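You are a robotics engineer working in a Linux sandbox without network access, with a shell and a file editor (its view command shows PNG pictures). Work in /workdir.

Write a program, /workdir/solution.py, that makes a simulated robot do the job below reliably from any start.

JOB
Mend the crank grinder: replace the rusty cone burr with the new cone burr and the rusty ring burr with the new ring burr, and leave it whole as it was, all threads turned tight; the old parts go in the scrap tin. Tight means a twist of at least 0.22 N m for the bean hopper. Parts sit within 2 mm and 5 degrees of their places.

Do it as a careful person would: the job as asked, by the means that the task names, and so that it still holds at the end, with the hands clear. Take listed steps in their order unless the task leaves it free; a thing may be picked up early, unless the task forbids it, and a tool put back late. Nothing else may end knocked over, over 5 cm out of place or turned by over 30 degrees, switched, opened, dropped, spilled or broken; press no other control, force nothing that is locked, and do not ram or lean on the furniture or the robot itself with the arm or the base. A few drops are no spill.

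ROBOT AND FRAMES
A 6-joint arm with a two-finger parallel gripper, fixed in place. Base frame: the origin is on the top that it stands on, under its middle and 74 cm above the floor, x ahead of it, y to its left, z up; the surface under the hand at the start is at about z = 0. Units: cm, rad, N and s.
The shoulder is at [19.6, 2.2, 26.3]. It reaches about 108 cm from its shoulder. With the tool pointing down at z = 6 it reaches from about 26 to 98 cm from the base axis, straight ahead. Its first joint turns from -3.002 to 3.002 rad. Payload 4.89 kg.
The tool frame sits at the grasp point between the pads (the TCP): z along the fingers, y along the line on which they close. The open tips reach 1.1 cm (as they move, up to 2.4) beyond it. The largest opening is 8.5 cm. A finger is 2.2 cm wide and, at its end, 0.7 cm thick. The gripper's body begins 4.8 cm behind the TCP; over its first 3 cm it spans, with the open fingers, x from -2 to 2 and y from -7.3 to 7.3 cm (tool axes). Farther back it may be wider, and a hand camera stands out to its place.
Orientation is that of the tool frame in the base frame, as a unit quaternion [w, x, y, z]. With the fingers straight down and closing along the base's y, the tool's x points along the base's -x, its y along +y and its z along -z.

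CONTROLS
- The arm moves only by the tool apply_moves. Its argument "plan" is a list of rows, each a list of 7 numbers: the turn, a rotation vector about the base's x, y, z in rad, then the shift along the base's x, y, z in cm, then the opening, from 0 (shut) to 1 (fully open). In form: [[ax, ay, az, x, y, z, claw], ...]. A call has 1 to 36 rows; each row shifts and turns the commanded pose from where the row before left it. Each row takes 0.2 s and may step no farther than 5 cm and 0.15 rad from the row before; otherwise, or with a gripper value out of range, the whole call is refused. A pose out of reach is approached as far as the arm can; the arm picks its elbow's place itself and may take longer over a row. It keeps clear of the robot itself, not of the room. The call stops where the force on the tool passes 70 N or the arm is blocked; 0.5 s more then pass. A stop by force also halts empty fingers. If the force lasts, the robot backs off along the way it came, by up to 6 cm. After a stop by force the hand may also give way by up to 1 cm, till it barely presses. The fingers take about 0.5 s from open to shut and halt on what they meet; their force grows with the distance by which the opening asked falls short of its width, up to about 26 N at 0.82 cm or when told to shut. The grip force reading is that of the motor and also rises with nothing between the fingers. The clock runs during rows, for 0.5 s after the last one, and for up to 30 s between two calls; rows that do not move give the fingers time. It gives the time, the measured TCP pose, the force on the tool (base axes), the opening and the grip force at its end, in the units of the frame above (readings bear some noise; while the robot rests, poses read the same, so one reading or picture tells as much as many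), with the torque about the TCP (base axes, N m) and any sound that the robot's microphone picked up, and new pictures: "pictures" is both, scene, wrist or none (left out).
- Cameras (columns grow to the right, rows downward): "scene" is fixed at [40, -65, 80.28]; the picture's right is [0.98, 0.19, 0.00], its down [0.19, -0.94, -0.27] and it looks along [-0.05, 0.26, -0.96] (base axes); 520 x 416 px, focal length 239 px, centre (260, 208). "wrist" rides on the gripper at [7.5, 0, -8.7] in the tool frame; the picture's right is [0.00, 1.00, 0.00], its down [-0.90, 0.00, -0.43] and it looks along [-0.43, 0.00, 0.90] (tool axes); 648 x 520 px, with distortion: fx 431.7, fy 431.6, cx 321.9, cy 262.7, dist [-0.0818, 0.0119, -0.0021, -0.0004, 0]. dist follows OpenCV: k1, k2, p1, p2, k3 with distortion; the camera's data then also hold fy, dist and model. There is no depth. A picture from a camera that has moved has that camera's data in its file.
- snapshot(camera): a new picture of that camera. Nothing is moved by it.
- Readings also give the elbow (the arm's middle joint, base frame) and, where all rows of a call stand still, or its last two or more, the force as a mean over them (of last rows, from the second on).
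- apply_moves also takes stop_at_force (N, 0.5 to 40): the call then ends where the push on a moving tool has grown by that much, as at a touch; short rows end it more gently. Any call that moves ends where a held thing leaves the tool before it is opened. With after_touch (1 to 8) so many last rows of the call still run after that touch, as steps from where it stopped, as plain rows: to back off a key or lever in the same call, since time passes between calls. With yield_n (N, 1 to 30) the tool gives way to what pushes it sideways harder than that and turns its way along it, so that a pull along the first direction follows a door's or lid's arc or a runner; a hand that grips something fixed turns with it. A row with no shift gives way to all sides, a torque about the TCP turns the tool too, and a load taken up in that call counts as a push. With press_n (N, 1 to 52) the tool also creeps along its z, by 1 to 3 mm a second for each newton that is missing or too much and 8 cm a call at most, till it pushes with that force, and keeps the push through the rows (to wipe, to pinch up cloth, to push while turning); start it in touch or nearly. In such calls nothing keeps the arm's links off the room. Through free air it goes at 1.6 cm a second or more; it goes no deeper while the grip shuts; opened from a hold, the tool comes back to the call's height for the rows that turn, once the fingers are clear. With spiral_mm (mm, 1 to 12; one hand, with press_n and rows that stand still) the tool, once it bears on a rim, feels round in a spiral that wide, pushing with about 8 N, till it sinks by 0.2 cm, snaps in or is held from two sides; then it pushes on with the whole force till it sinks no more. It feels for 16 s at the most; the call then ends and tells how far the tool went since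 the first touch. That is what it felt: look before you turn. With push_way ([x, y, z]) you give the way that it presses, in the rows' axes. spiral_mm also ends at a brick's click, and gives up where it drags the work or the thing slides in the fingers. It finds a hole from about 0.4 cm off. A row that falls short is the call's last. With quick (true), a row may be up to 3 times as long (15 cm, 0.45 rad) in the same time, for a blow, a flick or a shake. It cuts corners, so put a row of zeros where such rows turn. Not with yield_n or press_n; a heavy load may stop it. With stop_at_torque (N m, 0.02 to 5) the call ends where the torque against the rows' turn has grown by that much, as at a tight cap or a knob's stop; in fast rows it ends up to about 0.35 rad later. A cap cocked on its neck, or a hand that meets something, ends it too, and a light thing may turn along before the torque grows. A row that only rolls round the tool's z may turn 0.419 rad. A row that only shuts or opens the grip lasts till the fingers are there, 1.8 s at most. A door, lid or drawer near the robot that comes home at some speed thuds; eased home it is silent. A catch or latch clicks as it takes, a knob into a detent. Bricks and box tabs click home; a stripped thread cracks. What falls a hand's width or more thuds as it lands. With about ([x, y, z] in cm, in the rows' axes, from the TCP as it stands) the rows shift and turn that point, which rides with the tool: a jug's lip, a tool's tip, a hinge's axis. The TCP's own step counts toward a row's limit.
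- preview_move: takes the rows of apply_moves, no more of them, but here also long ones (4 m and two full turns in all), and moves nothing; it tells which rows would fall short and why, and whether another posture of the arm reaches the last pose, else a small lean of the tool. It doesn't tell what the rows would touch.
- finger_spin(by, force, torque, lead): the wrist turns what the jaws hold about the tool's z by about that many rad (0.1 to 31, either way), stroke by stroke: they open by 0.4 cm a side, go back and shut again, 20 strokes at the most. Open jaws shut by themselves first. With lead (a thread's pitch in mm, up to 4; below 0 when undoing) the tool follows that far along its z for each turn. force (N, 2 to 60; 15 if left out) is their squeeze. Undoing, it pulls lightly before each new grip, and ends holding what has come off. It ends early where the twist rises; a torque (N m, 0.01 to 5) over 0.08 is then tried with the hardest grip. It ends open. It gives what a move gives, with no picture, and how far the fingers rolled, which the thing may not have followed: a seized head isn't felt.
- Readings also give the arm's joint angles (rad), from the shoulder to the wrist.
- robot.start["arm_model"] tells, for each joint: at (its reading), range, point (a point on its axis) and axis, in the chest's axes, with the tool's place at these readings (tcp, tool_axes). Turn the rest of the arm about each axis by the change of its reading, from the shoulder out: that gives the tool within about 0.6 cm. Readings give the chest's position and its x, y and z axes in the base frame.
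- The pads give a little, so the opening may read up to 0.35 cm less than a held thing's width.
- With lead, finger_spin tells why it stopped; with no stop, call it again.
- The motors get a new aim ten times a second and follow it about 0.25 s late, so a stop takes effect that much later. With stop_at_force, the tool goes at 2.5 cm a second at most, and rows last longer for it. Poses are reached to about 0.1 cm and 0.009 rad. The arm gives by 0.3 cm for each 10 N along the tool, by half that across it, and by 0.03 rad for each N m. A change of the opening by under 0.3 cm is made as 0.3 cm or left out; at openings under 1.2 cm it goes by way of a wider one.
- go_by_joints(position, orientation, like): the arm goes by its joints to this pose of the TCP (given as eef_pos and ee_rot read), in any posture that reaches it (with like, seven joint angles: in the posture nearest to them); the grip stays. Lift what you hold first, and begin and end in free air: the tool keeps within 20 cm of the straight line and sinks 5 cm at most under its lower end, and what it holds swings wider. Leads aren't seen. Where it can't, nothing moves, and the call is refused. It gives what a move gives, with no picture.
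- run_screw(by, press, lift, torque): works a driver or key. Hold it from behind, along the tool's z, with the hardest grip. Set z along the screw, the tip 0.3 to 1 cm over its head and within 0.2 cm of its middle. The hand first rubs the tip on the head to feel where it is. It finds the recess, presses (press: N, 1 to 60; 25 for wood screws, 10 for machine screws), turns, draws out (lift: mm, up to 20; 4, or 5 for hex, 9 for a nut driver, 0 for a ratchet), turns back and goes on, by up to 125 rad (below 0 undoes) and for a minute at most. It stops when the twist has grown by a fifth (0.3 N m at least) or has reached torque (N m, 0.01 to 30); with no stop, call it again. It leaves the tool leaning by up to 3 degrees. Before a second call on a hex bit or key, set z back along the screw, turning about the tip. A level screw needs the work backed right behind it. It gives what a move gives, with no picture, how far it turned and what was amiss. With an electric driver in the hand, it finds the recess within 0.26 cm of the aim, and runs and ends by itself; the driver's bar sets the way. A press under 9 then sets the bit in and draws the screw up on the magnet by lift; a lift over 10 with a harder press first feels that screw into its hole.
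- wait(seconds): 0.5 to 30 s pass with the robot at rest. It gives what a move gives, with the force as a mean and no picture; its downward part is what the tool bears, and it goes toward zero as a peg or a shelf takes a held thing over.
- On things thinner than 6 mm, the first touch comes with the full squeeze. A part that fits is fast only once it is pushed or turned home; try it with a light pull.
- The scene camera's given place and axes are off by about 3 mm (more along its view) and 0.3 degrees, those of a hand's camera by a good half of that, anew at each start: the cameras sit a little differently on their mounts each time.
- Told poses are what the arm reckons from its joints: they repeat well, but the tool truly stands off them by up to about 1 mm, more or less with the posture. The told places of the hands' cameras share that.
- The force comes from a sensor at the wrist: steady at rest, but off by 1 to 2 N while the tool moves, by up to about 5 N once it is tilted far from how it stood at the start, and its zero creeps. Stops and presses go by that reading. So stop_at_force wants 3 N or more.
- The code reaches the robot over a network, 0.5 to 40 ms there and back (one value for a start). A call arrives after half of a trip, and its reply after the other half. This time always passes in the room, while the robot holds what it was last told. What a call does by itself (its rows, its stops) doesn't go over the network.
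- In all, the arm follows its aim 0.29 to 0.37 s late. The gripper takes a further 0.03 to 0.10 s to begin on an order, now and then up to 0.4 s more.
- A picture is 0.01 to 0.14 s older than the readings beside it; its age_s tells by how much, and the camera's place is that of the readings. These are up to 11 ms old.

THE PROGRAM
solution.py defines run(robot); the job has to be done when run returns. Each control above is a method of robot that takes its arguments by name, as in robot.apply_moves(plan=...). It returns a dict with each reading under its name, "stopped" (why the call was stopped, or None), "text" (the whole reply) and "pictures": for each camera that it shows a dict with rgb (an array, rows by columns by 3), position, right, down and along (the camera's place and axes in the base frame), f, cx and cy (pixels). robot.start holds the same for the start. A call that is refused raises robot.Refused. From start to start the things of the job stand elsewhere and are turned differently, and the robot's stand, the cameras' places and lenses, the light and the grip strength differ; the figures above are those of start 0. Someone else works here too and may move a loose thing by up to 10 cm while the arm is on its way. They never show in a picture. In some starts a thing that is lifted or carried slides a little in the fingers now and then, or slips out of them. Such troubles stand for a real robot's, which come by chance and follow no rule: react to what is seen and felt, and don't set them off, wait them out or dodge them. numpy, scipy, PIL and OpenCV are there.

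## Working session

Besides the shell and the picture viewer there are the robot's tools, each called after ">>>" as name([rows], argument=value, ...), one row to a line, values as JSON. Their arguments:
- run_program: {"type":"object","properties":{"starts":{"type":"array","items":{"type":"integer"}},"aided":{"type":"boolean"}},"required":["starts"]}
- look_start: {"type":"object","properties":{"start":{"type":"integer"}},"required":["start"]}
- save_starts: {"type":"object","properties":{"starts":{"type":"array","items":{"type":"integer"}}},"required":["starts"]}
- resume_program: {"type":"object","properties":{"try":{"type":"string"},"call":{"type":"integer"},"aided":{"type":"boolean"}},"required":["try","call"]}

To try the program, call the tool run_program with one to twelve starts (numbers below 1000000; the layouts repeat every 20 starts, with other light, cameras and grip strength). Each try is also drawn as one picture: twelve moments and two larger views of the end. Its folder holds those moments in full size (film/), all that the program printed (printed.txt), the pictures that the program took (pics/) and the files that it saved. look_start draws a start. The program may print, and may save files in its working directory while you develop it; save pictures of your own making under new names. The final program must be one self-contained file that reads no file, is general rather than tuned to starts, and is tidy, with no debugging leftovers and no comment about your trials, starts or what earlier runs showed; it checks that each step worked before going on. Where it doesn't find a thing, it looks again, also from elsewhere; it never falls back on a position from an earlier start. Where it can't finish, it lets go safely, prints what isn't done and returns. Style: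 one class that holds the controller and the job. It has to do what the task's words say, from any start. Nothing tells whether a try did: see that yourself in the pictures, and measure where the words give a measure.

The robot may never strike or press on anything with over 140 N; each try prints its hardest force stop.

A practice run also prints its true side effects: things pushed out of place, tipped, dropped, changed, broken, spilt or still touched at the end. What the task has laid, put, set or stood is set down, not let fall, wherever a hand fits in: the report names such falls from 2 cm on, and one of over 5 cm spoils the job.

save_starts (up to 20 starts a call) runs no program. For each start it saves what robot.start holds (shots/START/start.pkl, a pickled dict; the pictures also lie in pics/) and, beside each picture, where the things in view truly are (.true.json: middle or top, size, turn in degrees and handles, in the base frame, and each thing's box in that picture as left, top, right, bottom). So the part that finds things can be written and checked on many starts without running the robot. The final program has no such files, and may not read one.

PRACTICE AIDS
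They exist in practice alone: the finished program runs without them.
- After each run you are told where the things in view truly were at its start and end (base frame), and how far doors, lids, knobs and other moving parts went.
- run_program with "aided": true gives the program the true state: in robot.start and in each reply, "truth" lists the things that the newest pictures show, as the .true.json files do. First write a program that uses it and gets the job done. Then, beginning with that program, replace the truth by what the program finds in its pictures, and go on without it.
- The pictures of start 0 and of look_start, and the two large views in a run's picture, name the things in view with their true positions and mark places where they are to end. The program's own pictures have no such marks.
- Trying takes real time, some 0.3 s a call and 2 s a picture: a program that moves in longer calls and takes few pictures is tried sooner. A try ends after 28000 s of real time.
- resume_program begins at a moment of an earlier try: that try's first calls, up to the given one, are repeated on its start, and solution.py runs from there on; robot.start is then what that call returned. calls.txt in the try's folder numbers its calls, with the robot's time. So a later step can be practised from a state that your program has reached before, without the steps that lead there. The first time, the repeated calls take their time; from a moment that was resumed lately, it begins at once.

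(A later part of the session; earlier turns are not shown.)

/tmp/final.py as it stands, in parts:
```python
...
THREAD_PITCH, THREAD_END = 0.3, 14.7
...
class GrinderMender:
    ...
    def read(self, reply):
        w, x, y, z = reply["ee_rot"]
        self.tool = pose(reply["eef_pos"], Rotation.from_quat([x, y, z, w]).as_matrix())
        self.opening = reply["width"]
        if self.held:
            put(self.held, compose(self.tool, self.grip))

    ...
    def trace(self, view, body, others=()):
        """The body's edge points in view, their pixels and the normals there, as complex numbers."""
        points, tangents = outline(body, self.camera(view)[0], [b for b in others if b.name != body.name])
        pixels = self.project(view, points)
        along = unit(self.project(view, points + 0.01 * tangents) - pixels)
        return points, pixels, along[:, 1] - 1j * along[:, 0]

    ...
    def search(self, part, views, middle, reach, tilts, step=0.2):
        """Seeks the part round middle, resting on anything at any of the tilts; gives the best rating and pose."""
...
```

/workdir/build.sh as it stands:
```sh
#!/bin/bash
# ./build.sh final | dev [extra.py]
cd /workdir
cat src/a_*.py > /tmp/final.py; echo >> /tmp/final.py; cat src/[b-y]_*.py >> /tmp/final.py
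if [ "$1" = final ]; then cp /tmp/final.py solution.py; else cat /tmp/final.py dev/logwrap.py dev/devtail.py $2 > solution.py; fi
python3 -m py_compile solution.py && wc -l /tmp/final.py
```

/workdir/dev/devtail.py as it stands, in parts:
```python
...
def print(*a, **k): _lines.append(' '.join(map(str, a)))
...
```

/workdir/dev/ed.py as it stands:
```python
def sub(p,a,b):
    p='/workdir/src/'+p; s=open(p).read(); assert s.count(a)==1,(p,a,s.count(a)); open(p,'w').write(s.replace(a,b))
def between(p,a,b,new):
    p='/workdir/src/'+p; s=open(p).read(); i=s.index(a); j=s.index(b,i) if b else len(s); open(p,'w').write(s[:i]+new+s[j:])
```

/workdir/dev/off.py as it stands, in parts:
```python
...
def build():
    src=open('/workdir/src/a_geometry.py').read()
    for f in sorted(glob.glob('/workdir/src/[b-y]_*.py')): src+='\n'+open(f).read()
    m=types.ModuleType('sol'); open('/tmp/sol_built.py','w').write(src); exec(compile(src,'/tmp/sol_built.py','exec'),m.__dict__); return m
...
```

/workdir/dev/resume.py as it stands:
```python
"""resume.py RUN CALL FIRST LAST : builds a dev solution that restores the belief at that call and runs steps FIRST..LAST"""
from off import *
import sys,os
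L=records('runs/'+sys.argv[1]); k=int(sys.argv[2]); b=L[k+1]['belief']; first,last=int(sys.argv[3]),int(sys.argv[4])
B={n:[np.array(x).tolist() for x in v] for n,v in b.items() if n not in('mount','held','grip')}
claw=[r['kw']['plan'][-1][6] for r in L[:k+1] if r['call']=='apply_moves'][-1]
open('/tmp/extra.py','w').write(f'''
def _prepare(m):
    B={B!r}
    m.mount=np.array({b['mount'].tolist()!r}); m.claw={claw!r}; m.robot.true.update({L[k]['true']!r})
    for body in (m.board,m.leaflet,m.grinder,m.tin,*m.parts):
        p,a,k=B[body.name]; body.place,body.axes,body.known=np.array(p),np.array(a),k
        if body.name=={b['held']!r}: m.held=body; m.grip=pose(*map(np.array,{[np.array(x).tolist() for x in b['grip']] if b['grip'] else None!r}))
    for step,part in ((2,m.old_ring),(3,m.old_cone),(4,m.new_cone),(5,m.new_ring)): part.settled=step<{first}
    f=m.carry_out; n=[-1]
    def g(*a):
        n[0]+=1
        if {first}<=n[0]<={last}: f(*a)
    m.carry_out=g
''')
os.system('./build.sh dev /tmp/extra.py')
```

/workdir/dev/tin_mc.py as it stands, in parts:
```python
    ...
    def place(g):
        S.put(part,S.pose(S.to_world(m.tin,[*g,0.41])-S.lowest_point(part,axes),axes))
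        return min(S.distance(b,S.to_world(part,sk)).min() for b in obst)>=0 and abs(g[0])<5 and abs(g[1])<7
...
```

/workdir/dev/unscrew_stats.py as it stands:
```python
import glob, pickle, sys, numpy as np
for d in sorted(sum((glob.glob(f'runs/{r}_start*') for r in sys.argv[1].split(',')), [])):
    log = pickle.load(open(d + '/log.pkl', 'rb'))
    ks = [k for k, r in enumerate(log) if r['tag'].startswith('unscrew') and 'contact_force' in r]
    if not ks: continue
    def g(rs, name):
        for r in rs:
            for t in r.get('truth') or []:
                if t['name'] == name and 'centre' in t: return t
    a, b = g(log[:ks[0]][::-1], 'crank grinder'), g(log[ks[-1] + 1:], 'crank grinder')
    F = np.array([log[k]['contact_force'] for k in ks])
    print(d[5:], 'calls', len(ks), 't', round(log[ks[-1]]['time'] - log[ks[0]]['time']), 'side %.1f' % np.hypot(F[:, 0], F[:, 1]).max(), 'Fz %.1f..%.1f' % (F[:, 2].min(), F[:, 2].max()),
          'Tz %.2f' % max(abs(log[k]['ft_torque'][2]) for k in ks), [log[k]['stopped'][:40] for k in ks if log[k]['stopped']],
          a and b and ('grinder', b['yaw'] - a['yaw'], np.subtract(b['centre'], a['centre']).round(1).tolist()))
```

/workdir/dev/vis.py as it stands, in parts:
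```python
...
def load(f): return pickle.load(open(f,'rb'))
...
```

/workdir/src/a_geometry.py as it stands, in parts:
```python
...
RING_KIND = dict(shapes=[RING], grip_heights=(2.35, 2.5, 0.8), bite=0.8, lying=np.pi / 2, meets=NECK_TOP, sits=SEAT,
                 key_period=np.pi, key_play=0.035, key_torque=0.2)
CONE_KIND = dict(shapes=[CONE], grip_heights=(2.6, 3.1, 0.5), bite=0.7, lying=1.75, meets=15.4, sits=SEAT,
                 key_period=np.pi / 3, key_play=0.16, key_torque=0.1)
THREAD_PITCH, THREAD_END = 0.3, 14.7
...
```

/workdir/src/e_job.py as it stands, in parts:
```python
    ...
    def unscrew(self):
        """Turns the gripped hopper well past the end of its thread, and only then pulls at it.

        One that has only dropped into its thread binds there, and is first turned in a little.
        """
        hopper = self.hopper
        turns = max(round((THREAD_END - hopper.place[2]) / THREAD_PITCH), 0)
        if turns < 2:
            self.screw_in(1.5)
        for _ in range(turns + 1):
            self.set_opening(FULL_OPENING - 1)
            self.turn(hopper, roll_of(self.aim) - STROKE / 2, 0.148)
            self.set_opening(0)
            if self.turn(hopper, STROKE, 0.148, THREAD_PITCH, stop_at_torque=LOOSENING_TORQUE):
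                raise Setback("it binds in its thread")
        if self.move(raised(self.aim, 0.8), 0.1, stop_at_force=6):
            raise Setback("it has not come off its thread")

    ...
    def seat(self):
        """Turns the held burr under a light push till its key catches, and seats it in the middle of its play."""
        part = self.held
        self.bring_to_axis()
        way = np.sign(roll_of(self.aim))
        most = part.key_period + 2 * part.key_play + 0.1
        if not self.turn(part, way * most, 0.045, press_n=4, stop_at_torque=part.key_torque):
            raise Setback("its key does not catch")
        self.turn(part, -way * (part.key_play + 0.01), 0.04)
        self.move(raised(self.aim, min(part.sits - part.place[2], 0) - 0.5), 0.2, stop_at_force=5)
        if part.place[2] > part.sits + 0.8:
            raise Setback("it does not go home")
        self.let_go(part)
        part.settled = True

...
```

```bash
cd /workdir && ./py dev/unscrew_stats.py 053; tail -n +5 runs/053_start114/trace.txt | cut -c1-170; grep -A3 -B3 Trying runs/053_start51/trace.txt | cut -c1-170; ./py - <<'E'
import pickle, collections
L=pickle.load(open('runs/053_start114/log.pkl','rb'))
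c=collections.Counter(str(r.get('would fall short'))[:150] for r in L if r['call']=='preview_move')
for k,v in c.most_common(6): print(v,k)
E
```

```text
053_start114 calls 9 t 73 side 3.5 Fz -1.4..2.3 Tz 0.13 [] ('grinder', 0.0, [0.0, -0.1, 0.0])
053_start116 calls 9 t 71 side 3.9 Fz -1.3..2.6 Tz 0.14 [] ('grinder', 0.0, [0.0, 0.1, 0.0])
053_start3 calls 9 t 71 side 3.9 Fz -1.9..0.3 Tz 0.08 [] ('grinder', 0.0, [0.0, 0.0, 0.1])
053_start4 calls 9 t 72 side 1.4 Fz -0.6..2.5 Tz 0.06 [] ('grinder', 0.0, [-0.1, 0.0, 0.1])
053_start51 calls 9 t 71 side 1.8 Fz -0.4..3.6 Tz 0.01 [] ('grinder', 0.0, [0.0, 0.0, 0.0])
  [13 t29 c0.1] track: MOVED grinder True err [-0.04 -0.12 -0.05] tilt 0/0 yaw 90.0 tin True err [-0.24 -0.27  0.11] tilt 1/0 yaw 90.0
  [22 t38 c6.8] search:new cone 1 tilts reach 34: 0.79 at G[-14.4 -12.3   2.7] err [-0.07 -0.16 -0.06] tilt 0/0 yaw -90.0
  [22 t38 c6.7] search:new ring 1 tilts reach 34: 0.72 at G[ -6.9 -12.1   2.4] err [-0.06 -0.15 -0.15] tilt 0/0 yaw 27.0
  [22 t38 c20.1] survey: mount [-0.09 -0.02  0.54] [-0.2  -0.06 -0.01] | grinder err [-0.04 -0.12 -0.05] tilt 0/0 yaw 90.0 | scrap tin err [-0.24 -0.27  0.11] tilt 1/0 ya
Trying again to take the hopper off: the hand finds no clear way.
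  [86 t68 c2.0] inspect:bean hopper True 0.83 G[ 0.  -0.  17.7] z 13.67 err [-0.03 -0.12 -0.13] tilt 0/0 yaw 90.0 | grinder err [-0.04 -0.11 -0.05] tilt 0/0 yaw 90.0 off 
  [96 t88 c0.0] turn:bean hopper -2.62 False row - roll 2.648 z 13.70 Tz 0.01 err [-0.04 -0.11 -0.1 ] tilt 0/0 yaw 90.0
  [98 t97 c0.0] turn:bean hopper 5.30 False row - roll -2.651 z 13.70 Tz -0.04 err [-0.04 -0.01 -0.3 ] tilt 0/0 yaw 34.0
  [100 t106 c0.0] turn:bean hopper -5.30 False row - roll 2.649 z 13.70 Tz -0.01 err [-0.04 -0.01 -0.3 ] tilt 0/0 yaw 34.0
  [102 t116 c0.0] turn:bean hopper 5.30 False row - roll -2.657 z 13.70 Tz -0.04 err [-0.04 -0.01 -0.6 ] tilt 0/0 yaw -22.0
  [104 t125 c0.0] turn:bean hopper -5.31 False row - roll 2.654 z 13.70 Tz 0.0 err [-0.04 -0.01 -0.6 ] tilt 0/0 yaw -22.0
  [106 t135 c0.0] turn:bean hopper 5.30 False row - roll -2.647 z 13.70 Tz -0.05 err [-0.04 -0.01 -0.8 ] tilt 0/0 yaw -78.0
  [108 t144 c0.0] turn:bean hopper -5.30 False row - roll 2.650 z 13.70 Tz 0.02 err [-0.04 -0.01 -0.8 ] tilt 0/0 yaw -78.0
  [110 t153 c0.0] turn:bean hopper 5.30 False row - roll -2.651 z 13.70 Tz 0.0 err [-0.04 -0.01 -1.1 ] tilt 0/0 yaw -134.0
  [111 t156 c0.2] unscrew: ok
  [112 t157 c0.6] pick_up:bean hopper w 5.88 grip [0.   0.   5.61] skew 0.0 lean 0 roll -2.6
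Trying again to take the hopper off: it slipped out of the fingers.
  [127 t182 c2.0] search:bean hopper 1 tilts reach 13: 0.19 at G[ -6.2 -11.5   5.2] err [ 7.55 14.45  1.06] tilt 0/90 yaw 31.0
  [127 t182 c4.6] search:bean hopper 2 tilts reach 13: 0.66 at G[-20.8  -3.9   4. ] err [-0.06 -0.19 -0.11] tilt 89/90 yaw 31.0
  [134 t203 c0.5] inspect:bean hopper True 0.65 G[-20.8  -3.9   3.9] z 3.98 err [-0.06 -0.16 -0.15] tilt 90/90 yaw 31.0
  [143 t221 c1.0] pick_up:bean hopper w 5.68 grip [-3.33  0.    4.47] skew 40.3 lean 50 roll -2.4
  [148 t228 c0.1] measure_grip:bean hopper -0.03 grip [-3.33  0.    4.47] skew 40.3 err [ 0.93  2.16 -0.57] tilt 0/17 yaw 59.0
  [151 t234 c0.0] lower:bean hopper above -0.09 z 1.11 err [ 0.92  2.18 -0.59] tilt 0/15 yaw 59.0
  [161 t247 c1.5] search:bean hopper 1 tilts reach 7: 0.82 at G[-21.2   1.1   5. ] err [-0.06 -0.12 -0.1 ] tilt 0/0 yaw 62.0
  [161 t247 c2.1] inspect:bean hopper True 0.82 G[-21.2   1.1   5. ] z 1.00 err [-0.06 -0.12 -0.1 ] tilt 0/0 yaw 62.0
The grinder is mended.
BAD 22.6/0 18.7/-63 24.7/332 real 400 cpu 38
  [51 t141 c0.2] unscrew: ok
  [52 t143 c0.7] pick_up:bean hopper w 5.93 grip [0.06 0.   5.61] skew 0.2 lean 0 roll -2.7
  [56 t154 c0.2] measure_grip:bean hopper 0.72 grip [-0.12  0.01  6.94] skew 0.1 err [-0.02 -0.02  0.01] tilt 0/0 yaw -174.0
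Trying again to take the hopper off: the bean hopper has shifted in the fingers.
  [61 t161 c0.0] measure_grip:bean hopper 0.71 grip [-0.09 -0.04  6.95] skew 0.1 err [ 0.03 -0.11 -0.  ] tilt 0/0 yaw -151.0
  [64 t166 c0.0] lower:bean hopper above -0.09 z 1.13 err [-0.01 -0.09  0.03] tilt 0/0 yaw -151.0
  [74 t179 c0.5] inspect:bean hopper True 0.85 G[-18.   12.5   5.1] z 1.12 err [-0.01 -0.07  0.02] tilt 0/0 yaw -151.0
16 None
14 row 1 (row 1: the arm would meet the robot's body; short by 1.3 cm and 0.0 rad; another posture of the arm reaches the last pose)
12 row 1, 2, 3 (row 1: the arm would meet the robot's body; short by 7.2 cm and 0.0 rad; another posture of the arm reaches the last pose)
10 row 1, 2 (row 1: the arm would meet the robot's body; short by 8.9 cm and 0.0 rad; another posture of the arm reaches the last pose)
7 row 1 (row 1: the arm would meet the robot's body; short by 5.0 cm and 0.0 rad; another posture of the arm reaches the last pose)
7 row 1, 2 (row 1: the arm would meet the robot's body; short by 5.0 cm and 0.0 rad; another posture of the arm reaches the last pose)
```

```bash
cd /workdir && ./py - <<'E'
import pickle
for d,k0 in (('039_start67',55),('039_start73',66),('041_start78',68),('039_start74',125)):
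    L=pickle.load(open(f'runs/{d}/log.pkl','rb'))
    print(d,[(k,L[k]['tag'][:7],L[k]['call'][:4]) for k in range(k0-17,k0-8)])
E
./py dev/resume.py 039_start73 52 1 1
```

```text
039_start67 [(38, '', 'appl'), (39, 'inspect', 'appl'), (40, 'inspect', 'prev'), (41, 'inspect', 'appl'), (42, 'inspect', 'appl'), (43, 'inspect', 'appl'), (44, 'inspect', 'prev'), (45, 'inspect', 'appl'), (46, 'inspect', 'appl')]
039_start73 [(49, '', 'appl'), (50, '', 'appl'), (51, 'inspect', 'prev'), (52, 'inspect', 'appl'), (53, 'inspect', 'appl'), (54, 'inspect', 'appl'), (55, 'inspect', 'prev'), (56, 'inspect', 'appl'), (57, 'inspect', 'appl')]
041_start78 [(51, '', 'appl'), (52, '', 'appl'), (53, 'inspect', 'prev'), (54, 'inspect', 'appl'), (55, 'inspect', 'appl'), (56, 'inspect', 'appl'), (57, 'inspect', 'prev'), (58, 'inspect', 'appl'), (59, 'inspect', 'appl')]
039_start74 [(108, '', 'appl'), (109, '', 'appl'), (110, 'inspect', 'prev'), (111, 'inspect', 'appl'), (112, 'inspect', 'appl'), (113, 'inspect', 'appl'), (114, 'inspect', 'prev'), (115, 'inspect', 'appl'), (116, 'inspect', 'appl')]
1302 /tmp/final.py
```

```bash
cd /workdir && ./py dev/resume.py 039_start73 50 1 1
```

```text
1302 /tmp/final.py
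```

>>> resume_program(try="039_start73", call=50, aided=true)

```text
start 73: the program ran to its end; ended at 298 s after 51 calls; force stops 0; side effects: none; picture: runs/054_start73/film.png
truly, at the start (base frame, cm): new cone burr middle [20.2, -38.8, 2.8], turned -19.0 degrees; new ring burr middle [35.2, -37.4, 2.6], turned -13.0 degrees; bean hopper middle [24.5, -51.0, 17.8], turned -90.0 degrees; rusty cone burr middle [24.5, -51.0, 15.3], turned -90.0 degrees; rusty ring burr middle [24.5, -51.0, 15.1], turned -90.0 degrees; scrap tin top [21.5, -68.5, 1.5], turned -90.0 degrees
truly, at the end (base frame, cm): new cone burr middle [20.2, -38.8, 2.8], turned -19.0 degrees; new ring burr middle [35.2, -37.4, 2.6], turned -13.0 degrees; bean hopper middle [13.0, -31.0, 5.1], turned 173.0 degrees; rusty cone burr middle [24.5, -51.0, 15.3], turned -90.0 degrees; rusty ring burr middle [24.5, -51.0, 15.1], turned -90.0 degrees; scrap tin top [21.5, -68.5, 1.5], turned -90.0 degrees; crank grinder middle [26.0, -51.0, 8.3], turned -90.0 degrees; grinder crank middle [30.3, -58.1, 8.1], turned to 0.0 degrees (shut 0.0, open 360.0); grinder repair board middle [25.5, -51.0, 0.6], turned -90.0 degrees; scrap tin middle [21.5, -68.5, 2.2], turned -90.0 degrees
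truly, parts that move: grinder crank turns from 0 (shut) to 360 (open) degrees: 0 at the start, 0 to 0 on the way, 0 at the end
The grinder is mended. BAD 18.0/11 21.3/77 26.3/263 real 129 cpu 8 | setbacks 0
```

```bash
cd /workdir && ./py dev/resume.py 039_start74 109 1 1
```

```text
1302 /tmp/final.py
```

>>> resume_program(try="039_start74", call=109, aided=true)

```text
start 74: the program ran to its end; ended at 317 s after 51 calls; force stops 0; side effects: none; picture: runs/055_start74/film.png
truly, at the start (base frame, cm): new cone burr middle [32.8, 41.6, 2.8], turned -90.0 degrees; new ring burr middle [32.6, 49.1, 2.6], turned 27.0 degrees; bean hopper middle [20.5, 56.0, 17.8], turned 90.0 degrees; rusty cone burr middle [20.5, 56.0, 15.3], turned 90.0 degrees; rusty ring burr middle [20.5, 56.0, 15.1], turned 90.0 degrees; scrap tin top [23.5, 73.5, 1.5], turned 90.0 degrees; crank grinder middle [19.0, 56.0, 8.3], turned 90.0 degrees; grinder crank middle [14.7, 63.1, 8.1], turned to 0.0 degrees (shut 0.0, open 360.0)
truly, at the end (base frame, cm): new cone burr middle [32.8, 41.6, 2.8], turned -90.0 degrees; new ring burr middle [32.6, 49.1, 2.6], turned 27.0 degrees; bean hopper middle [20.1, 38.0, 5.1], turned -24.0 degrees; rusty cone burr middle [20.5, 56.0, 15.3], turned 90.0 degrees; rusty ring burr middle [20.5, 56.0, 15.1], turned 90.0 degrees; scrap tin top [23.5, 73.5, 1.5], turned 90.0 degrees; crank grinder middle [19.0, 56.0, 8.3], turned 90.0 degrees; grinder crank middle [14.8, 63.1, 8.1], turned to 0.0 degrees (shut 0.0, open 360.0); grinder repair board middle [19.5, 56.0, 0.6], turned 90.0 degrees
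truly, parts that move: grinder crank turns from 0 (shut) to 360 (open) degrees: 0 at the start, 0 to 0 on the way, 0 at the end
The grinder is mended. BAD 22.7/0 18.7/-63 22.0/246 real 120 cpu 8 | setbacks 0
```

```bash
cd /workdir && ./py dev/unscrew_stats.py 054,055; cut -c1-150 runs/054*/trace.txt runs/055*/trace.txt
```

```text
054_start73 calls 3 t 15 side 4.5 Fz -0.8..0.2 Tz 0.02 [] ('grinder', 0.0, [0.0, 0.0, 0.0])
055_start74 calls 3 t 16 side 0.4 Fz -0.3..-0.1 Tz 0.01 [] ('grinder', 0.0, [0.0, 0.0, 0.0])
  [9 t213 c3.1] search:bean hopper 1 tilts reach 13: 0.79 at G[-0.  -0.  18.7] err [ 0.07  0.01 -0.04] tilt 0/0 yaw 91.0
  [16 t227 c1.8] inspect:bean hopper True 0.87 G[-0.1 -0.  18.7] z 14.69 err [ 0.07  0.02 -0.01] tilt 0/0 yaw 91.0 | grinder err [ 0.07 -0.   -0.05] t
  [25 t246 c0.0] screw_in: False [1.501]
  [27 t249 c0.0] turn:bean hopper -1.58 False row - roll 2.651 z 14.69 Tz 0.01 err [0.06 0.01 0.09] tilt 0/0 yaw 5.0
  [29 t258 c0.0] turn:bean hopper 5.30 False row - roll -2.652 z 14.69 Tz -0.01 err [-0.04 -0.09 -0.21] tilt 0/0 yaw -51.0
  [30 t261 c0.1] unscrew: ok
  [31 t262 c0.4] pick_up:bean hopper w 5.92 grip [-0.02  0.    5.77] skew 0.2 lean 0 roll -2.6
  [35 t274 c0.0] measure_grip:bean hopper 0.74 grip [-0.02  0.04  5.84] skew 0.0 err [ 0.04 -0.08  0.03] tilt 0/0 yaw 174.0
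  [38 t280 c0.0] lower:bean hopper above -0.13 z 1.08 err [ 0.01 -0.04 -0.02] tilt 0/0 yaw 173.0
  [48 t291 c0.7] inspect:bean hopper True 0.84 G[-20.1 -11.5   5.1] z 1.07 err [ 0.03  0.01 -0.03] tilt 0/0 yaw 173.0
The grinder is mended.
BAD 18.0/11 21.3/77 26.3/263 real 129 cpu 8
  [9 t231 c2.9] search:bean hopper 1 tilts reach 13: 0.72 at G[-0.   0.1 18.7] err [ 0.08 -0.02 -0.03] tilt 0/0 yaw -118.0
  [16 t244 c2.1] inspect:bean hopper True 0.84 G[-0.   0.  18.7] z 14.72 err [ 0.11 -0.03  0.02] tilt 0/0 yaw -118.0 | grinder err [ 0.13 -0.04 -0.05]
  [25 t264 c0.0] screw_in: False [1.501]
  [27 t269 c0.0] turn:bean hopper -1.64 False row - roll 2.653 z 14.70 Tz 0.0 err [ 0.09 -0.03  0.1 ] tilt 0/0 yaw 156.0
  [29 t279 c0.0] turn:bean hopper 5.30 False row - roll -2.641 z 14.70 Tz -0.02 err [-0.01 -0.03 -0.2 ] tilt 0/0 yaw 99.0
  [30 t282 c0.1] unscrew: ok
  [31 t283 c0.3] pick_up:bean hopper w 5.92 grip [-0.04 -0.    5.73] skew 0.1 lean 0 roll -2.7
  [35 t295 c0.0] measure_grip:bean hopper 0.71 grip [-0.1  -0.07  5.73] skew 0.2 err [0.02 0.03 0.07] tilt 0/0 yaw -24.0
  [38 t301 c0.0] lower:bean hopper above -0.07 z 1.14 err [0.08 0.02 0.04] tilt 0/0 yaw -24.0
  [48 t313 c0.5] inspect:bean hopper True 0.80 G[-18.    0.5   5.2] z 1.17 err [0.1  0.02 0.07] tilt 0/0 yaw -24.0
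The grinder is mended.
BAD 22.7/0 18.7/-63 22.0/246 real 120 cpu 8
```

```bash
cd /workdir && ./py - <<'E'
from ed import *
sub('e_job.py', """        turns = max(round((THREAD_END - hopper.place[2]) / THREAD_PITCH), 0)
""", """        turns = round((THREAD_END - np.clip(hopper.place[2], hopper.sits, THREAD_END)) / THREAD_PITCH)
""")
import glob, pickle, re, numpy as np, collections
res={'new cone':[], 'new ring':[]}
for d in sorted(sum((glob.glob(f'runs/{r}_start*') for r in ('030','031','032','033','034','035','036','037','039','041')), [])):
    try: t=open(d+'/trace.txt').read()
    except: continue
    m=re.search(r'OK [\d.]+/(-?\d+) [\d.]+/(-?\d+)',t) or re.search(r'BAD 0\.\d/(-?\d+) 0\.\d/(-?\d+)',t)
    if not m: continue
    for n,g in (('new cone',1),('new ring',2)):
        w=re.findall(r'turn:%s (-?[\d.]+) True'%n,t)
        if w: res[n].append(int(np.sign(float(w[-1])))*int(m.group(g)))
for n,v in res.items(): print(n,len(v),sorted(collections.Counter(v).items()), np.mean(v))
E
```

```text
new cone 43 [(-3, 16), (-2, 21), (-1, 5), (0, 1)] -2.2093023255813953
new ring 43 [(-2, 26), (-1, 15), (0, 2)] -1.558139534883721
```

```bash
cd /workdir && ./py - <<'E'
from ed import *
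sub('a_geometry.py', "key_play=0.035", "key_play=0.03")
sub('a_geometry.py', "key_play=0.16", "key_play=0.13")
sub('e_job.py', "2 * part.key_play + 0.1\n", "2 * part.key_play + 0.15\n")
sub('e_job.py', "-way * (part.key_play + 0.01)", "-way * part.key_play")
E
./build.sh dev
```

```text
1302 /tmp/final.py
```

>>> run_program(starts=[120,121,124,127,131,134], aided=true)

```text
start 120: the program ran to its end; ended at 620 s after 299 calls; force stops 0; side effects: none; picture: runs/056_start120/film.png
truly, at the start (base frame, cm): new cone burr middle [46.0, -25.3, 2.8], turned 102.0 degrees; new ring burr middle [38.3, -0.6, 2.6], turned -154.0 degrees; bean hopper middle [53.4, -18.7, 17.8], turned -45.0 degrees; rusty cone burr middle [53.4, -18.7, 15.3], turned -45.0 degrees; rusty ring burr middle [53.4, -18.7, 15.1], turned -45.0 degrees; scrap tin top [63.6, -33.2, 1.5], turned -45.0 degrees; crank grinder middle [54.4, -17.7, 8.3], turned -45.0 degrees; grinder crank middle [62.5, -19.7, 8.1], turned to 0.0 degrees (shut 0.0, open 360.0)
truly, at the end (base frame, cm): bean hopper middle [53.2, -18.6, 17.7], turned -74.0 degrees; rusty cone burr middle [67.2, -31.1, 3.2], turned -98.0 degrees; rusty ring burr middle [62.2, -34.6, 3.0], turned -60.0 degrees; scrap tin top [63.7, -33.2, 1.5], turned -45.0 degrees; grinder crank middle [62.1, -20.9, 8.1], turned to 0.0 degrees (shut 0.0, open 360.0); scrap tin middle [63.7, -33.2, 2.2], turned -45.0 degrees; crank grinder middle [54.4, -17.7, 8.3], turned -53.0 degrees; grinder repair board middle [54.1, -18.0, 0.6], turned -45.0 degrees; grinder leaflet middle [98.9, -22.5, 13.3], turned -44.0 degrees
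truly, parts that move: grinder crank turns from 0 (shut) to 360 (open) degrees: 0 at the start, 0 to 0 on the way, 0 at the end
The grinder is mended. OK 0.0/0 0.0/2 0.1/339 real 872 cpu 47 | setbacks 0

start 121: the program ran to its end; ended at 431 s after 269 calls; force stops 0; side effects: none; picture: runs/056_start121/film.png
truly, at the start (base frame, cm): new cone burr middle [71.6, -17.4, 2.8], turned 154.0 degrees; new ring burr middle [85.4, -29.4, 1.6], turned -4.0 degrees; bean hopper middle [59.0, -24.5, 17.8], turned 180.0 degrees; rusty cone burr middle [59.0, -24.5, 15.3], turned 180.0 degrees; rusty ring burr middle [59.0, -24.5, 15.1], turned 180.0 degrees; scrap tin top [41.5, -21.5, 1.5], turned 180.0 degrees; grinder crank middle [51.9, -30.3, 8.1], turned to 0.0 degrees (shut 0.0, open 360.0); crank grinder middle [59.0, -26.0, 8.3], turned 180.0 degrees; scrap tin middle [41.5, -21.5, 2.2], turned 180.0 degrees
truly, at the end (base frame, cm): new cone burr middle [95.0, -23.4, 1.1], turned 72.0 degrees; new ring burr middle [85.4, -29.4, 1.6], turned -4.0 degrees; bean hopper middle [75.1, -37.0, 5.1], turned -159.0 degrees; rusty cone burr middle [41.5, -24.6, 3.2], turned 172.0 degrees; rusty ring burr middle [41.5, -18.5, 3.0], turned 128.0 degrees; scrap tin top [41.5, -21.5, 1.5], turned 180.0 degrees; crank grinder middle [59.0, -26.0, 8.3], turned -180.0 degrees; grinder crank middle [51.9, -30.3, 8.1], turned to 0.0 degrees (shut 0.0, open 360.0); grinder repair board middle [59.0, -25.5, 0.6], turned 180.0 degrees; scrap tin middle [41.5, -21.5, 2.2], turned 180.0 degrees
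truly, parts that move: grinder crank turns from 0 (shut) to 360 (open) degrees: 0 at the start, 0 to 0 on the way, 0 at the end
The hand could not be taken clear. BAD 38.7/12 30.1/-4 24.0/21 real 578 cpu 80 | setbacks 20

start 124: the program ran to its end; ended at 566 s after 270 calls; force stops 0; side effects: none; picture: runs/056_start124/film.png
truly, at the start (base frame, cm): new cone burr middle [48.5, -23.1, 2.8], turned -85.0 degrees; new ring burr middle [56.9, -2.7, 2.6], turned 167.0 degrees; bean hopper middle [60.5, -18.7, 17.8], turned -45.0 degrees; scrap tin top [70.7, -33.2, 1.5], turned -45.0 degrees
truly, at the end (base frame, cm): new ring burr middle [60.3, -18.7, 15.1], turned 133.0 degrees; bean hopper middle [60.3, -18.7, 17.7], turned -55.0 degrees; rusty cone burr middle [72.9, -29.8, 3.2], turned -23.0 degrees; rusty ring burr middle [69.3, -34.7, 3.0], turned -68.0 degrees; scrap tin top [70.7, -33.2, 1.5], turned -45.0 degrees; grinder crank middle [69.4, -19.9, 8.1], turned to -0.0 degrees (shut 0.0, open 360.0); crank grinder middle [61.4, -17.7, 8.3], turned -46.0 degrees; scrap tin middle [70.7, -33.2, 2.2], turned -45.0 degrees; grinder repair board middle [61.2, -18.0, 0.6], turned -45.0 degrees; grinder leaflet middle [103.2, -20.0, 13.3], turned -46.0 degrees
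truly, parts that move: grinder crank turns from 0 (shut) to 360 (open) degrees: 0 at the start, 0 to 0 on the way, -0 at the end
The grinder is mended. OK 0.0/0 0.0/-1 0.1/351 real 782 cpu 44 | setbacks 0

start 127: the program ran to its end; ended at 638 s after 306 calls; force stops 0; side effects: none; picture: runs/056_start127/film.png
truly, at the start (base frame, cm): new cone burr middle [49.0, -65.8, 2.8], turned 95.0 degrees; new ring burr middle [34.0, -53.1, 2.6], turned 49.0 degrees; bean hopper middle [24.4, -59.0, 17.8], turned 135.0 degrees; rusty cone burr middle [24.4, -59.0, 15.3], turned 135.0 degrees; rusty ring burr middle [24.4, -59.0, 15.1], turned 135.0 degrees; scrap tin top [14.2, -44.5, 1.5], turned 135.0 degrees; grinder crank middle [15.3, -58.1, 8.1], turned to 0.0 degrees (shut 0.0, open 360.0); grinder leaflet middle [-18.4, -58.2, 13.3], turned 136.0 degrees; crank grinder middle [23.3, -60.1, 8.3], turned 135.0 degrees
truly, at the end (base frame, cm): new cone burr middle [24.4, -59.0, 15.3], turned 75.0 degrees; new ring burr middle [24.4, -58.9, 15.1], turned 135.0 degrees; bean hopper middle [24.4, -58.9, 17.8], turned 146.0 degrees; rusty cone burr middle [11.3, -45.9, 3.2], turned 120.0 degrees; rusty ring burr middle [16.2, -42.4, 3.0], turned 83.0 degrees; scrap tin top [14.2, -44.5, 1.5], turned 135.0 degrees; grinder crank middle [15.3, -58.1, 8.1], turned to 0.0 degrees (shut 0.0, open 360.0); scrap tin middle [14.2, -44.5, 2.2], turned 135.0 degrees; crank grinder middle [23.4, -60.0, 8.3], turned 135.0 degrees; grinder repair board middle [23.7, -59.7, 0.6], turned 135.0 degrees; grinder leaflet middle [-18.4, -58.2, 13.3], turned 136.0 degrees
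truly, parts that move: grinder crank turns from 0 (shut) to 360 (open) degrees: 0 at the start, 0 to 0 on the way, 0 at the end
The grinder is mended. OK 0.1/0 0.1/0 0.1/11 real 883 cpu 68 | setbacks 2

start 131: the program ran to its end; ended at 841 s after 1540 calls; force stops 0; side effects: none; picture: runs/056_start131/film.png
truly, at the start (base frame, cm): new cone burr middle [74.8, -17.5, 2.8], turned -107.0 degrees; new ring burr middle [77.3, -30.3, 2.6], turned 9.0 degrees; bean hopper middle [54.0, -29.5, 17.8], turned 180.0 degrees; rusty cone burr middle [54.0, -29.5, 15.3], turned 180.0 degrees; rusty ring burr middle [54.0, -29.5, 15.1], turned 180.0 degrees; scrap tin top [36.5, -26.5, 1.5], turned 180.0 degrees; crank grinder middle [54.0, -31.0, 8.3], turned 180.0 degrees; grinder crank middle [46.9, -35.3, 8.1], turned to 0.0 degrees (shut 0.0, open 360.0); grinder repair board middle [54.0, -30.5, 0.6], turned 180.0 degrees; scrap tin middle [36.5, -26.5, 2.2], turned 180.0 degrees
truly, at the end (base frame, cm): new ring burr middle [53.9, -29.5, 15.1], turned -2.0 degrees; bean hopper middle [73.5, -59.5, 3.0], turned -175.0 degrees; rusty cone burr middle [36.6, -30.4, 3.2], turned 165.0 degrees; rusty ring burr middle [36.5, -23.5, 3.0], turned 128.0 degrees; scrap tin top [36.5, -26.5, 1.5], turned 180.0 degrees; crank grinder middle [54.0, -31.0, 8.3], turned -180.0 degrees; grinder crank middle [46.9, -35.3, 8.1], turned to 0.0 degrees (shut 0.0, open 360.0); grinder repair board middle [54.0, -30.5, 0.6], turned 180.0 degrees
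truly, parts that move: grinder crank turns from 0 (shut) to 360 (open) degrees: 0 at the start, 0 to 0 on the way, 0 at the end; vacuum jar lid turns from 0 (shut) to 100 (open) degrees: 0 at the start, 0 to 0 on the way, 0 at the end
The hand could not be taken clear. BAD 0.0/0 0.1/-2 38.7/5 real 1184 cpu 170 | setbacks 21

start 134: the program ran to its end; ended at 565 s after 330 calls; force stops 0; side effects: none; picture: runs/056_start134/film.png
truly, at the start (base frame, cm): new cone burr middle [32.8, 41.6, 2.8], turned -90.0 degrees; new ring burr middle [32.6, 49.1, 2.6], turned 27.0 degrees; bean hopper middle [20.5, 56.0, 17.8], turned 90.0 degrees; rusty cone burr middle [20.5, 56.0, 15.3], turned 90.0 degrees; rusty ring burr middle [20.5, 56.0, 15.1], turned 90.0 degrees; scrap tin top [23.5, 73.5, 1.5], turned 90.0 degrees; crank grinder middle [19.0, 56.0, 8.3], turned 90.0 degrees; grinder crank middle [14.7, 63.1, 8.1], turned to 0.0 degrees (shut 0.0, open 360.0); grinder repair board middle [19.5, 56.0, 0.6], turned 90.0 degrees
truly, at the end (base frame, cm): new ring burr middle [20.5, 55.9, 15.1], turned 88.0 degrees; bean hopper middle [20.5, 55.9, 17.8], turned 130.0 degrees; rusty cone burr middle [19.4, 74.5, 3.2], turned 82.0 degrees; rusty ring burr middle [25.5, 73.5, 3.0], turned 90.0 degrees; scrap tin top [23.5, 73.5, 1.5], turned 90.0 degrees; grinder crank middle [14.8, 63.1, 8.1], turned to 0.0 degrees (shut 0.0, open 360.0); scrap tin middle [23.5, 73.5, 2.2], turned 90.0 degrees; crank grinder middle [19.0, 55.9, 8.3], turned 89.0 degrees; grinder repair board middle [19.5, 56.0, 0.6], turned 90.0 degrees; grinder leaflet middle [-8.4, 89.0, 13.3], turned 90.0 degrees
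truly, parts that move: grinder crank turns from 0 (shut) to 360 (open) degrees: 0 at the start, 0 to 0 on the way, 0 at the end
The grinder is mended. OK 0.0/1 0.0/-1 0.0/41 real 797 cpu 49 | setbacks 1
```

```bash
cd /workdir && echo "== 121"; sed -n '/pick_up:new cone/,$p' runs/056_start121/trace.txt | cut -c1-170 | uniq -c | head -24; echo "== 131"; tac runs/056_start131/trace.txt | sed '/inspect:new ring/q' | tac | cut -c1-170 | awk '!seen[substr($0,index($0,"]")+1,40)]++' | head -24; echo "== 120"; tail -12 runs/056_start120/trace.txt | cut -c1-190
```

```text
== 121
      1   [153 t305 c1.3] pick_up:new cone w 1.61 grip [ 0.   -0.    4.23] skew 0.1 lean 0 roll 0.6
      1 Trying again to fit the new cone burr: it slipped out of the fingers.
      1   [169 t330 c1.0] search:new cone 1 tilts reach 13: 0.30 at G[5.2 4.3 4.6] err [-41.18  -5.47   3.56] tilt 5/101 yaw 72.0
      1   [169 t330 c3.7] search:new cone 2 tilts reach 13: 0.43 at G[ 1.1 -4.6  4. ] err [-37.13   3.42   2.92] tilt 102/101 yaw 72.0
      1   [177 t351 c0.6] search:new cone 1 tilts reach 3: 0.33 at G[-0.6 -1.4 15.3] err [-35.42   0.23  14.18] tilt 0/101 yaw 72.0
      1   [177 t351 c5.7] search:new cone 19 tilts reach 3: 0.41 at G[ 0.5 -4.8  4.5] err [-36.54   3.68   3.46] tilt 82/101 yaw 72.0
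      1   [177 t351 c6.9] inspect:new cone False 0.15 G[ 1.1 -4.6  4. ] z 4.39 err [-37.13   3.42   2.92] tilt 102/101 yaw 72.0
      1   [177 t351 c22.0] search:new cone 12 tilts reach 13: 0.47 at G[ 0.2 -4.3  4.3] err [-36.21   3.11   3.22] tilt 90/101 yaw 72.0
      1   [185 t389 c0.5] search:new cone 1 tilts reach 3: 0.25 at G[-0.7 -1.  16.6] err [-35.33  -0.19  15.49] tilt 4/101 yaw 72.0
      1   [185 t389 c6.1] search:new cone 19 tilts reach 3: 0.47 at G[-1.4 -1.8 15.6] err [-34.57   0.64  14.56] tilt 140/101 yaw 72.0
      1   [185 t389 c7.2] inspect:new cone True 0.47 G[-1.4 -1.8 15.6] z 16.96 err [-34.57   0.64  14.56] tilt 140/101 yaw 72.0
      1 Trying again to fit the new cone burr: something has been moved.
      1 Trying again to fit the new cone burr: the hand finds no clear way.
     17 Trying again to fit the new cone burr: the arm fell short.
      1 Stopped: too many setbacks. Not done: fit the new cone burr; fit the new ring burr; screw the hopper on tight; check that the rusty ring burr is still in the tin; check t
      1 The hand could not be taken clear.
      1 BAD 38.7/12 30.1/-4 24.0/21 real 578 cpu 80
== 131
  [214 t399 c1.3] inspect:new ring True 0.72 G[ 0.1 -0.  15. ] z 13.52 err [ 0.03  0.16 -0.08] tilt 0/0 yaw -2.0 | grinder err [-0.05  0.16 -0.05] tilt 0/0 yaw -180.0 off
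  [221 t413 c0.5] inspect:bean hopper True 0.81 G[-18.1  12.5   5.1] z 1.07 err [ 0.06  0.08 -0.03] tilt 0/0 yaw -156.0
  [230 t429 c1.7] pick_up:bean hopper w 5.88 grip [-0.   -0.    5.62] skew 0.0 lean 0 roll 0.6
Trying again to screw the hopper on tight: it slipped out of the fingers.
  [245 t451 c2.6] search:bean hopper 1 tilts reach 13: 0.13 at G[-9.2  0.3  5.1] err [-10.27  29.82   2.07] tilt 3/90 yaw -175.0
  [245 t451 c5.3] search:bean hopper 2 tilts reach 13: 0.27 at G[-8.1  0.7  3.9] err [-11.37  29.42   0.95] tilt 92/90 yaw -175.0
  [245 t451 c35.7] search:bean hopper 12 tilts reach 13: 0.32 at G[-19.2  28.7   3.8] err [-0.31  1.37  0.76] tilt 75/90 yaw -175.0
  [252 t495 c1.2] search:bean hopper 1 tilts reach 7: 0.14 at G[-17.9  28.8   3.7] err [-1.63  1.28  0.7 ] tilt 0/90 yaw -175.0
  [252 t495 c10.6] search:bean hopper 19 tilts reach 7: 0.69 at G[-19.5  30.    2.9] err [-0.    0.06 -0.1 ] tilt 90/90 yaw -175.0
  [252 t495 c12.4] inspect:bean hopper True 0.69 G[-19.5  30.    2.9] z 2.89 err [-0.    0.06 -0.1 ] tilt 90/90 yaw -175.0
  [320 t527 c0.4] inspect:bean hopper True 0.71 G[-19.6  30.    2.9] z 2.88 err [ 0.03  0.08 -0.1 ] tilt 90/90 yaw -175.0
  [388 t544 c0.5] inspect:bean hopper True 0.67 G[-19.6  30.    2.9] z 2.88 err [ 0.04  0.08 -0.11] tilt 90/90 yaw -175.0
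  [456 t562 c0.5] inspect:bean hopper True 0.74 G[-19.6  30.    2.9] z 2.85 err [ 0.03  0.07 -0.1 ] tilt 89/90 yaw -175.0
  [524 t582 c0.5] inspect:bean hopper True 0.75 G[-19.5  30.    2.9] z 2.86 err [ 0.02  0.09 -0.12] tilt 90/90 yaw -175.0
  [592 t600 c0.5] inspect:bean hopper True 0.70 G[-19.6  30.    2.9] z 2.89 err [ 0.03  0.1  -0.1 ] tilt 90/90 yaw -175.0
  [660 t617 c0.5] inspect:bean hopper True 0.72 G[-19.6  30.    2.9] z 2.86 err [ 0.04  0.08 -0.11] tilt 90/90 yaw -175.0
  [728 t635 c0.5] inspect:bean hopper True 0.73 G[-19.6  30.    2.9] z 2.88 err [ 0.04  0.09 -0.1 ] tilt 90/90 yaw -175.0
  [864 t672 c0.5] inspect:bean hopper True 0.68 G[-19.6  30.    2.9] z 2.94 err [ 0.05  0.1  -0.06] tilt 90/90 yaw -175.0
  [1000 t706 c0.5] inspect:bean hopper True 0.70 G[-19.5  30.    2.9] z 2.91 err [ 0.02  0.09 -0.07] tilt 90/90 yaw -175.0
  [1135 t738 c0.4] inspect:bean hopper True 0.71 G[-19.5  30.    2.9] z 2.88 err [ 0.02  0.09 -0.12] tilt 90/90 yaw -175.0
Stopped: too many setbacks. Not done: screw the hopper on tight; check that the rusty ring burr is still in the tin; check that the rusty cone burr is still in the tin.
The hand could not be taken clear.
BAD 0.0/0 0.1/-2 38.7/5 real 1184 cpu 170
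== 120
  [253 t467 c2.0] pick_up:bean hopper w 5.91 grip [-0.    0.    5.59] skew 0.2 lean 0 roll 0.4
  [257 t471 c0.0] measure_grip:bean hopper 0.67 grip [-0.01  0.06  5.53] skew 0.3 err [ 0.05  0.09 -0.  ] tilt 0/0 yaw -48.0
  [260 t476 c0.0] lower:bean hopper above -0.31 z 14.69 err [ 0.02  0.1  -0.01] tilt 0/0 yaw -48.0
  [262 t566 c0.1] screw_in: True [17.628, 1.379]
  [271 t576 c0.0] shift:grinder err [-0.05  0.22 -0.05] tilt 0/0 yaw -53.0
  [271 t576 c0.1] track: MOVED grinder True err [-0.05  0.22 -0.05] tilt 0/0 yaw -53.0 tin True err [ 0.01  0.03 -0.1 ] tilt 0/0 yaw -45.0
  [271 t576 c1.3] inspect:bean hopper True 0.85 G[-0.2 -0.  17.7] z 13.72 err [-0.03  0.07  0.02] tilt 0/0 yaw -74.0 | grinder err [-0.01  0.05 -0.05] tilt 0/0 yaw -53.0 off [-0.03 -0.  ]
  [280 t593 c0.0] turn:bean hopper -0.17 True row 14: roll -0.344 z 13.72 Tz -0.38 err [0.06 0.08 0.02] tilt 0/0 yaw -74.0
  [290 t608 c0.4] inspect:rusty ring True 0.82 G[17.4 -5.   2.9] z 1.39 err [ 0.03  0.08 -0.11] tilt 0/0 yaw -60.0
  [297 t617 c0.4] inspect:rusty cone True 0.75 G[18.5  1.   3.2] z 1.49 err [ 0.02  0.12 -0.01] tilt 0/0 yaw -98.0
The grinder is mended.
OK 0.0/0 0.0/2 0.1/339 real 872 cpu 47
```

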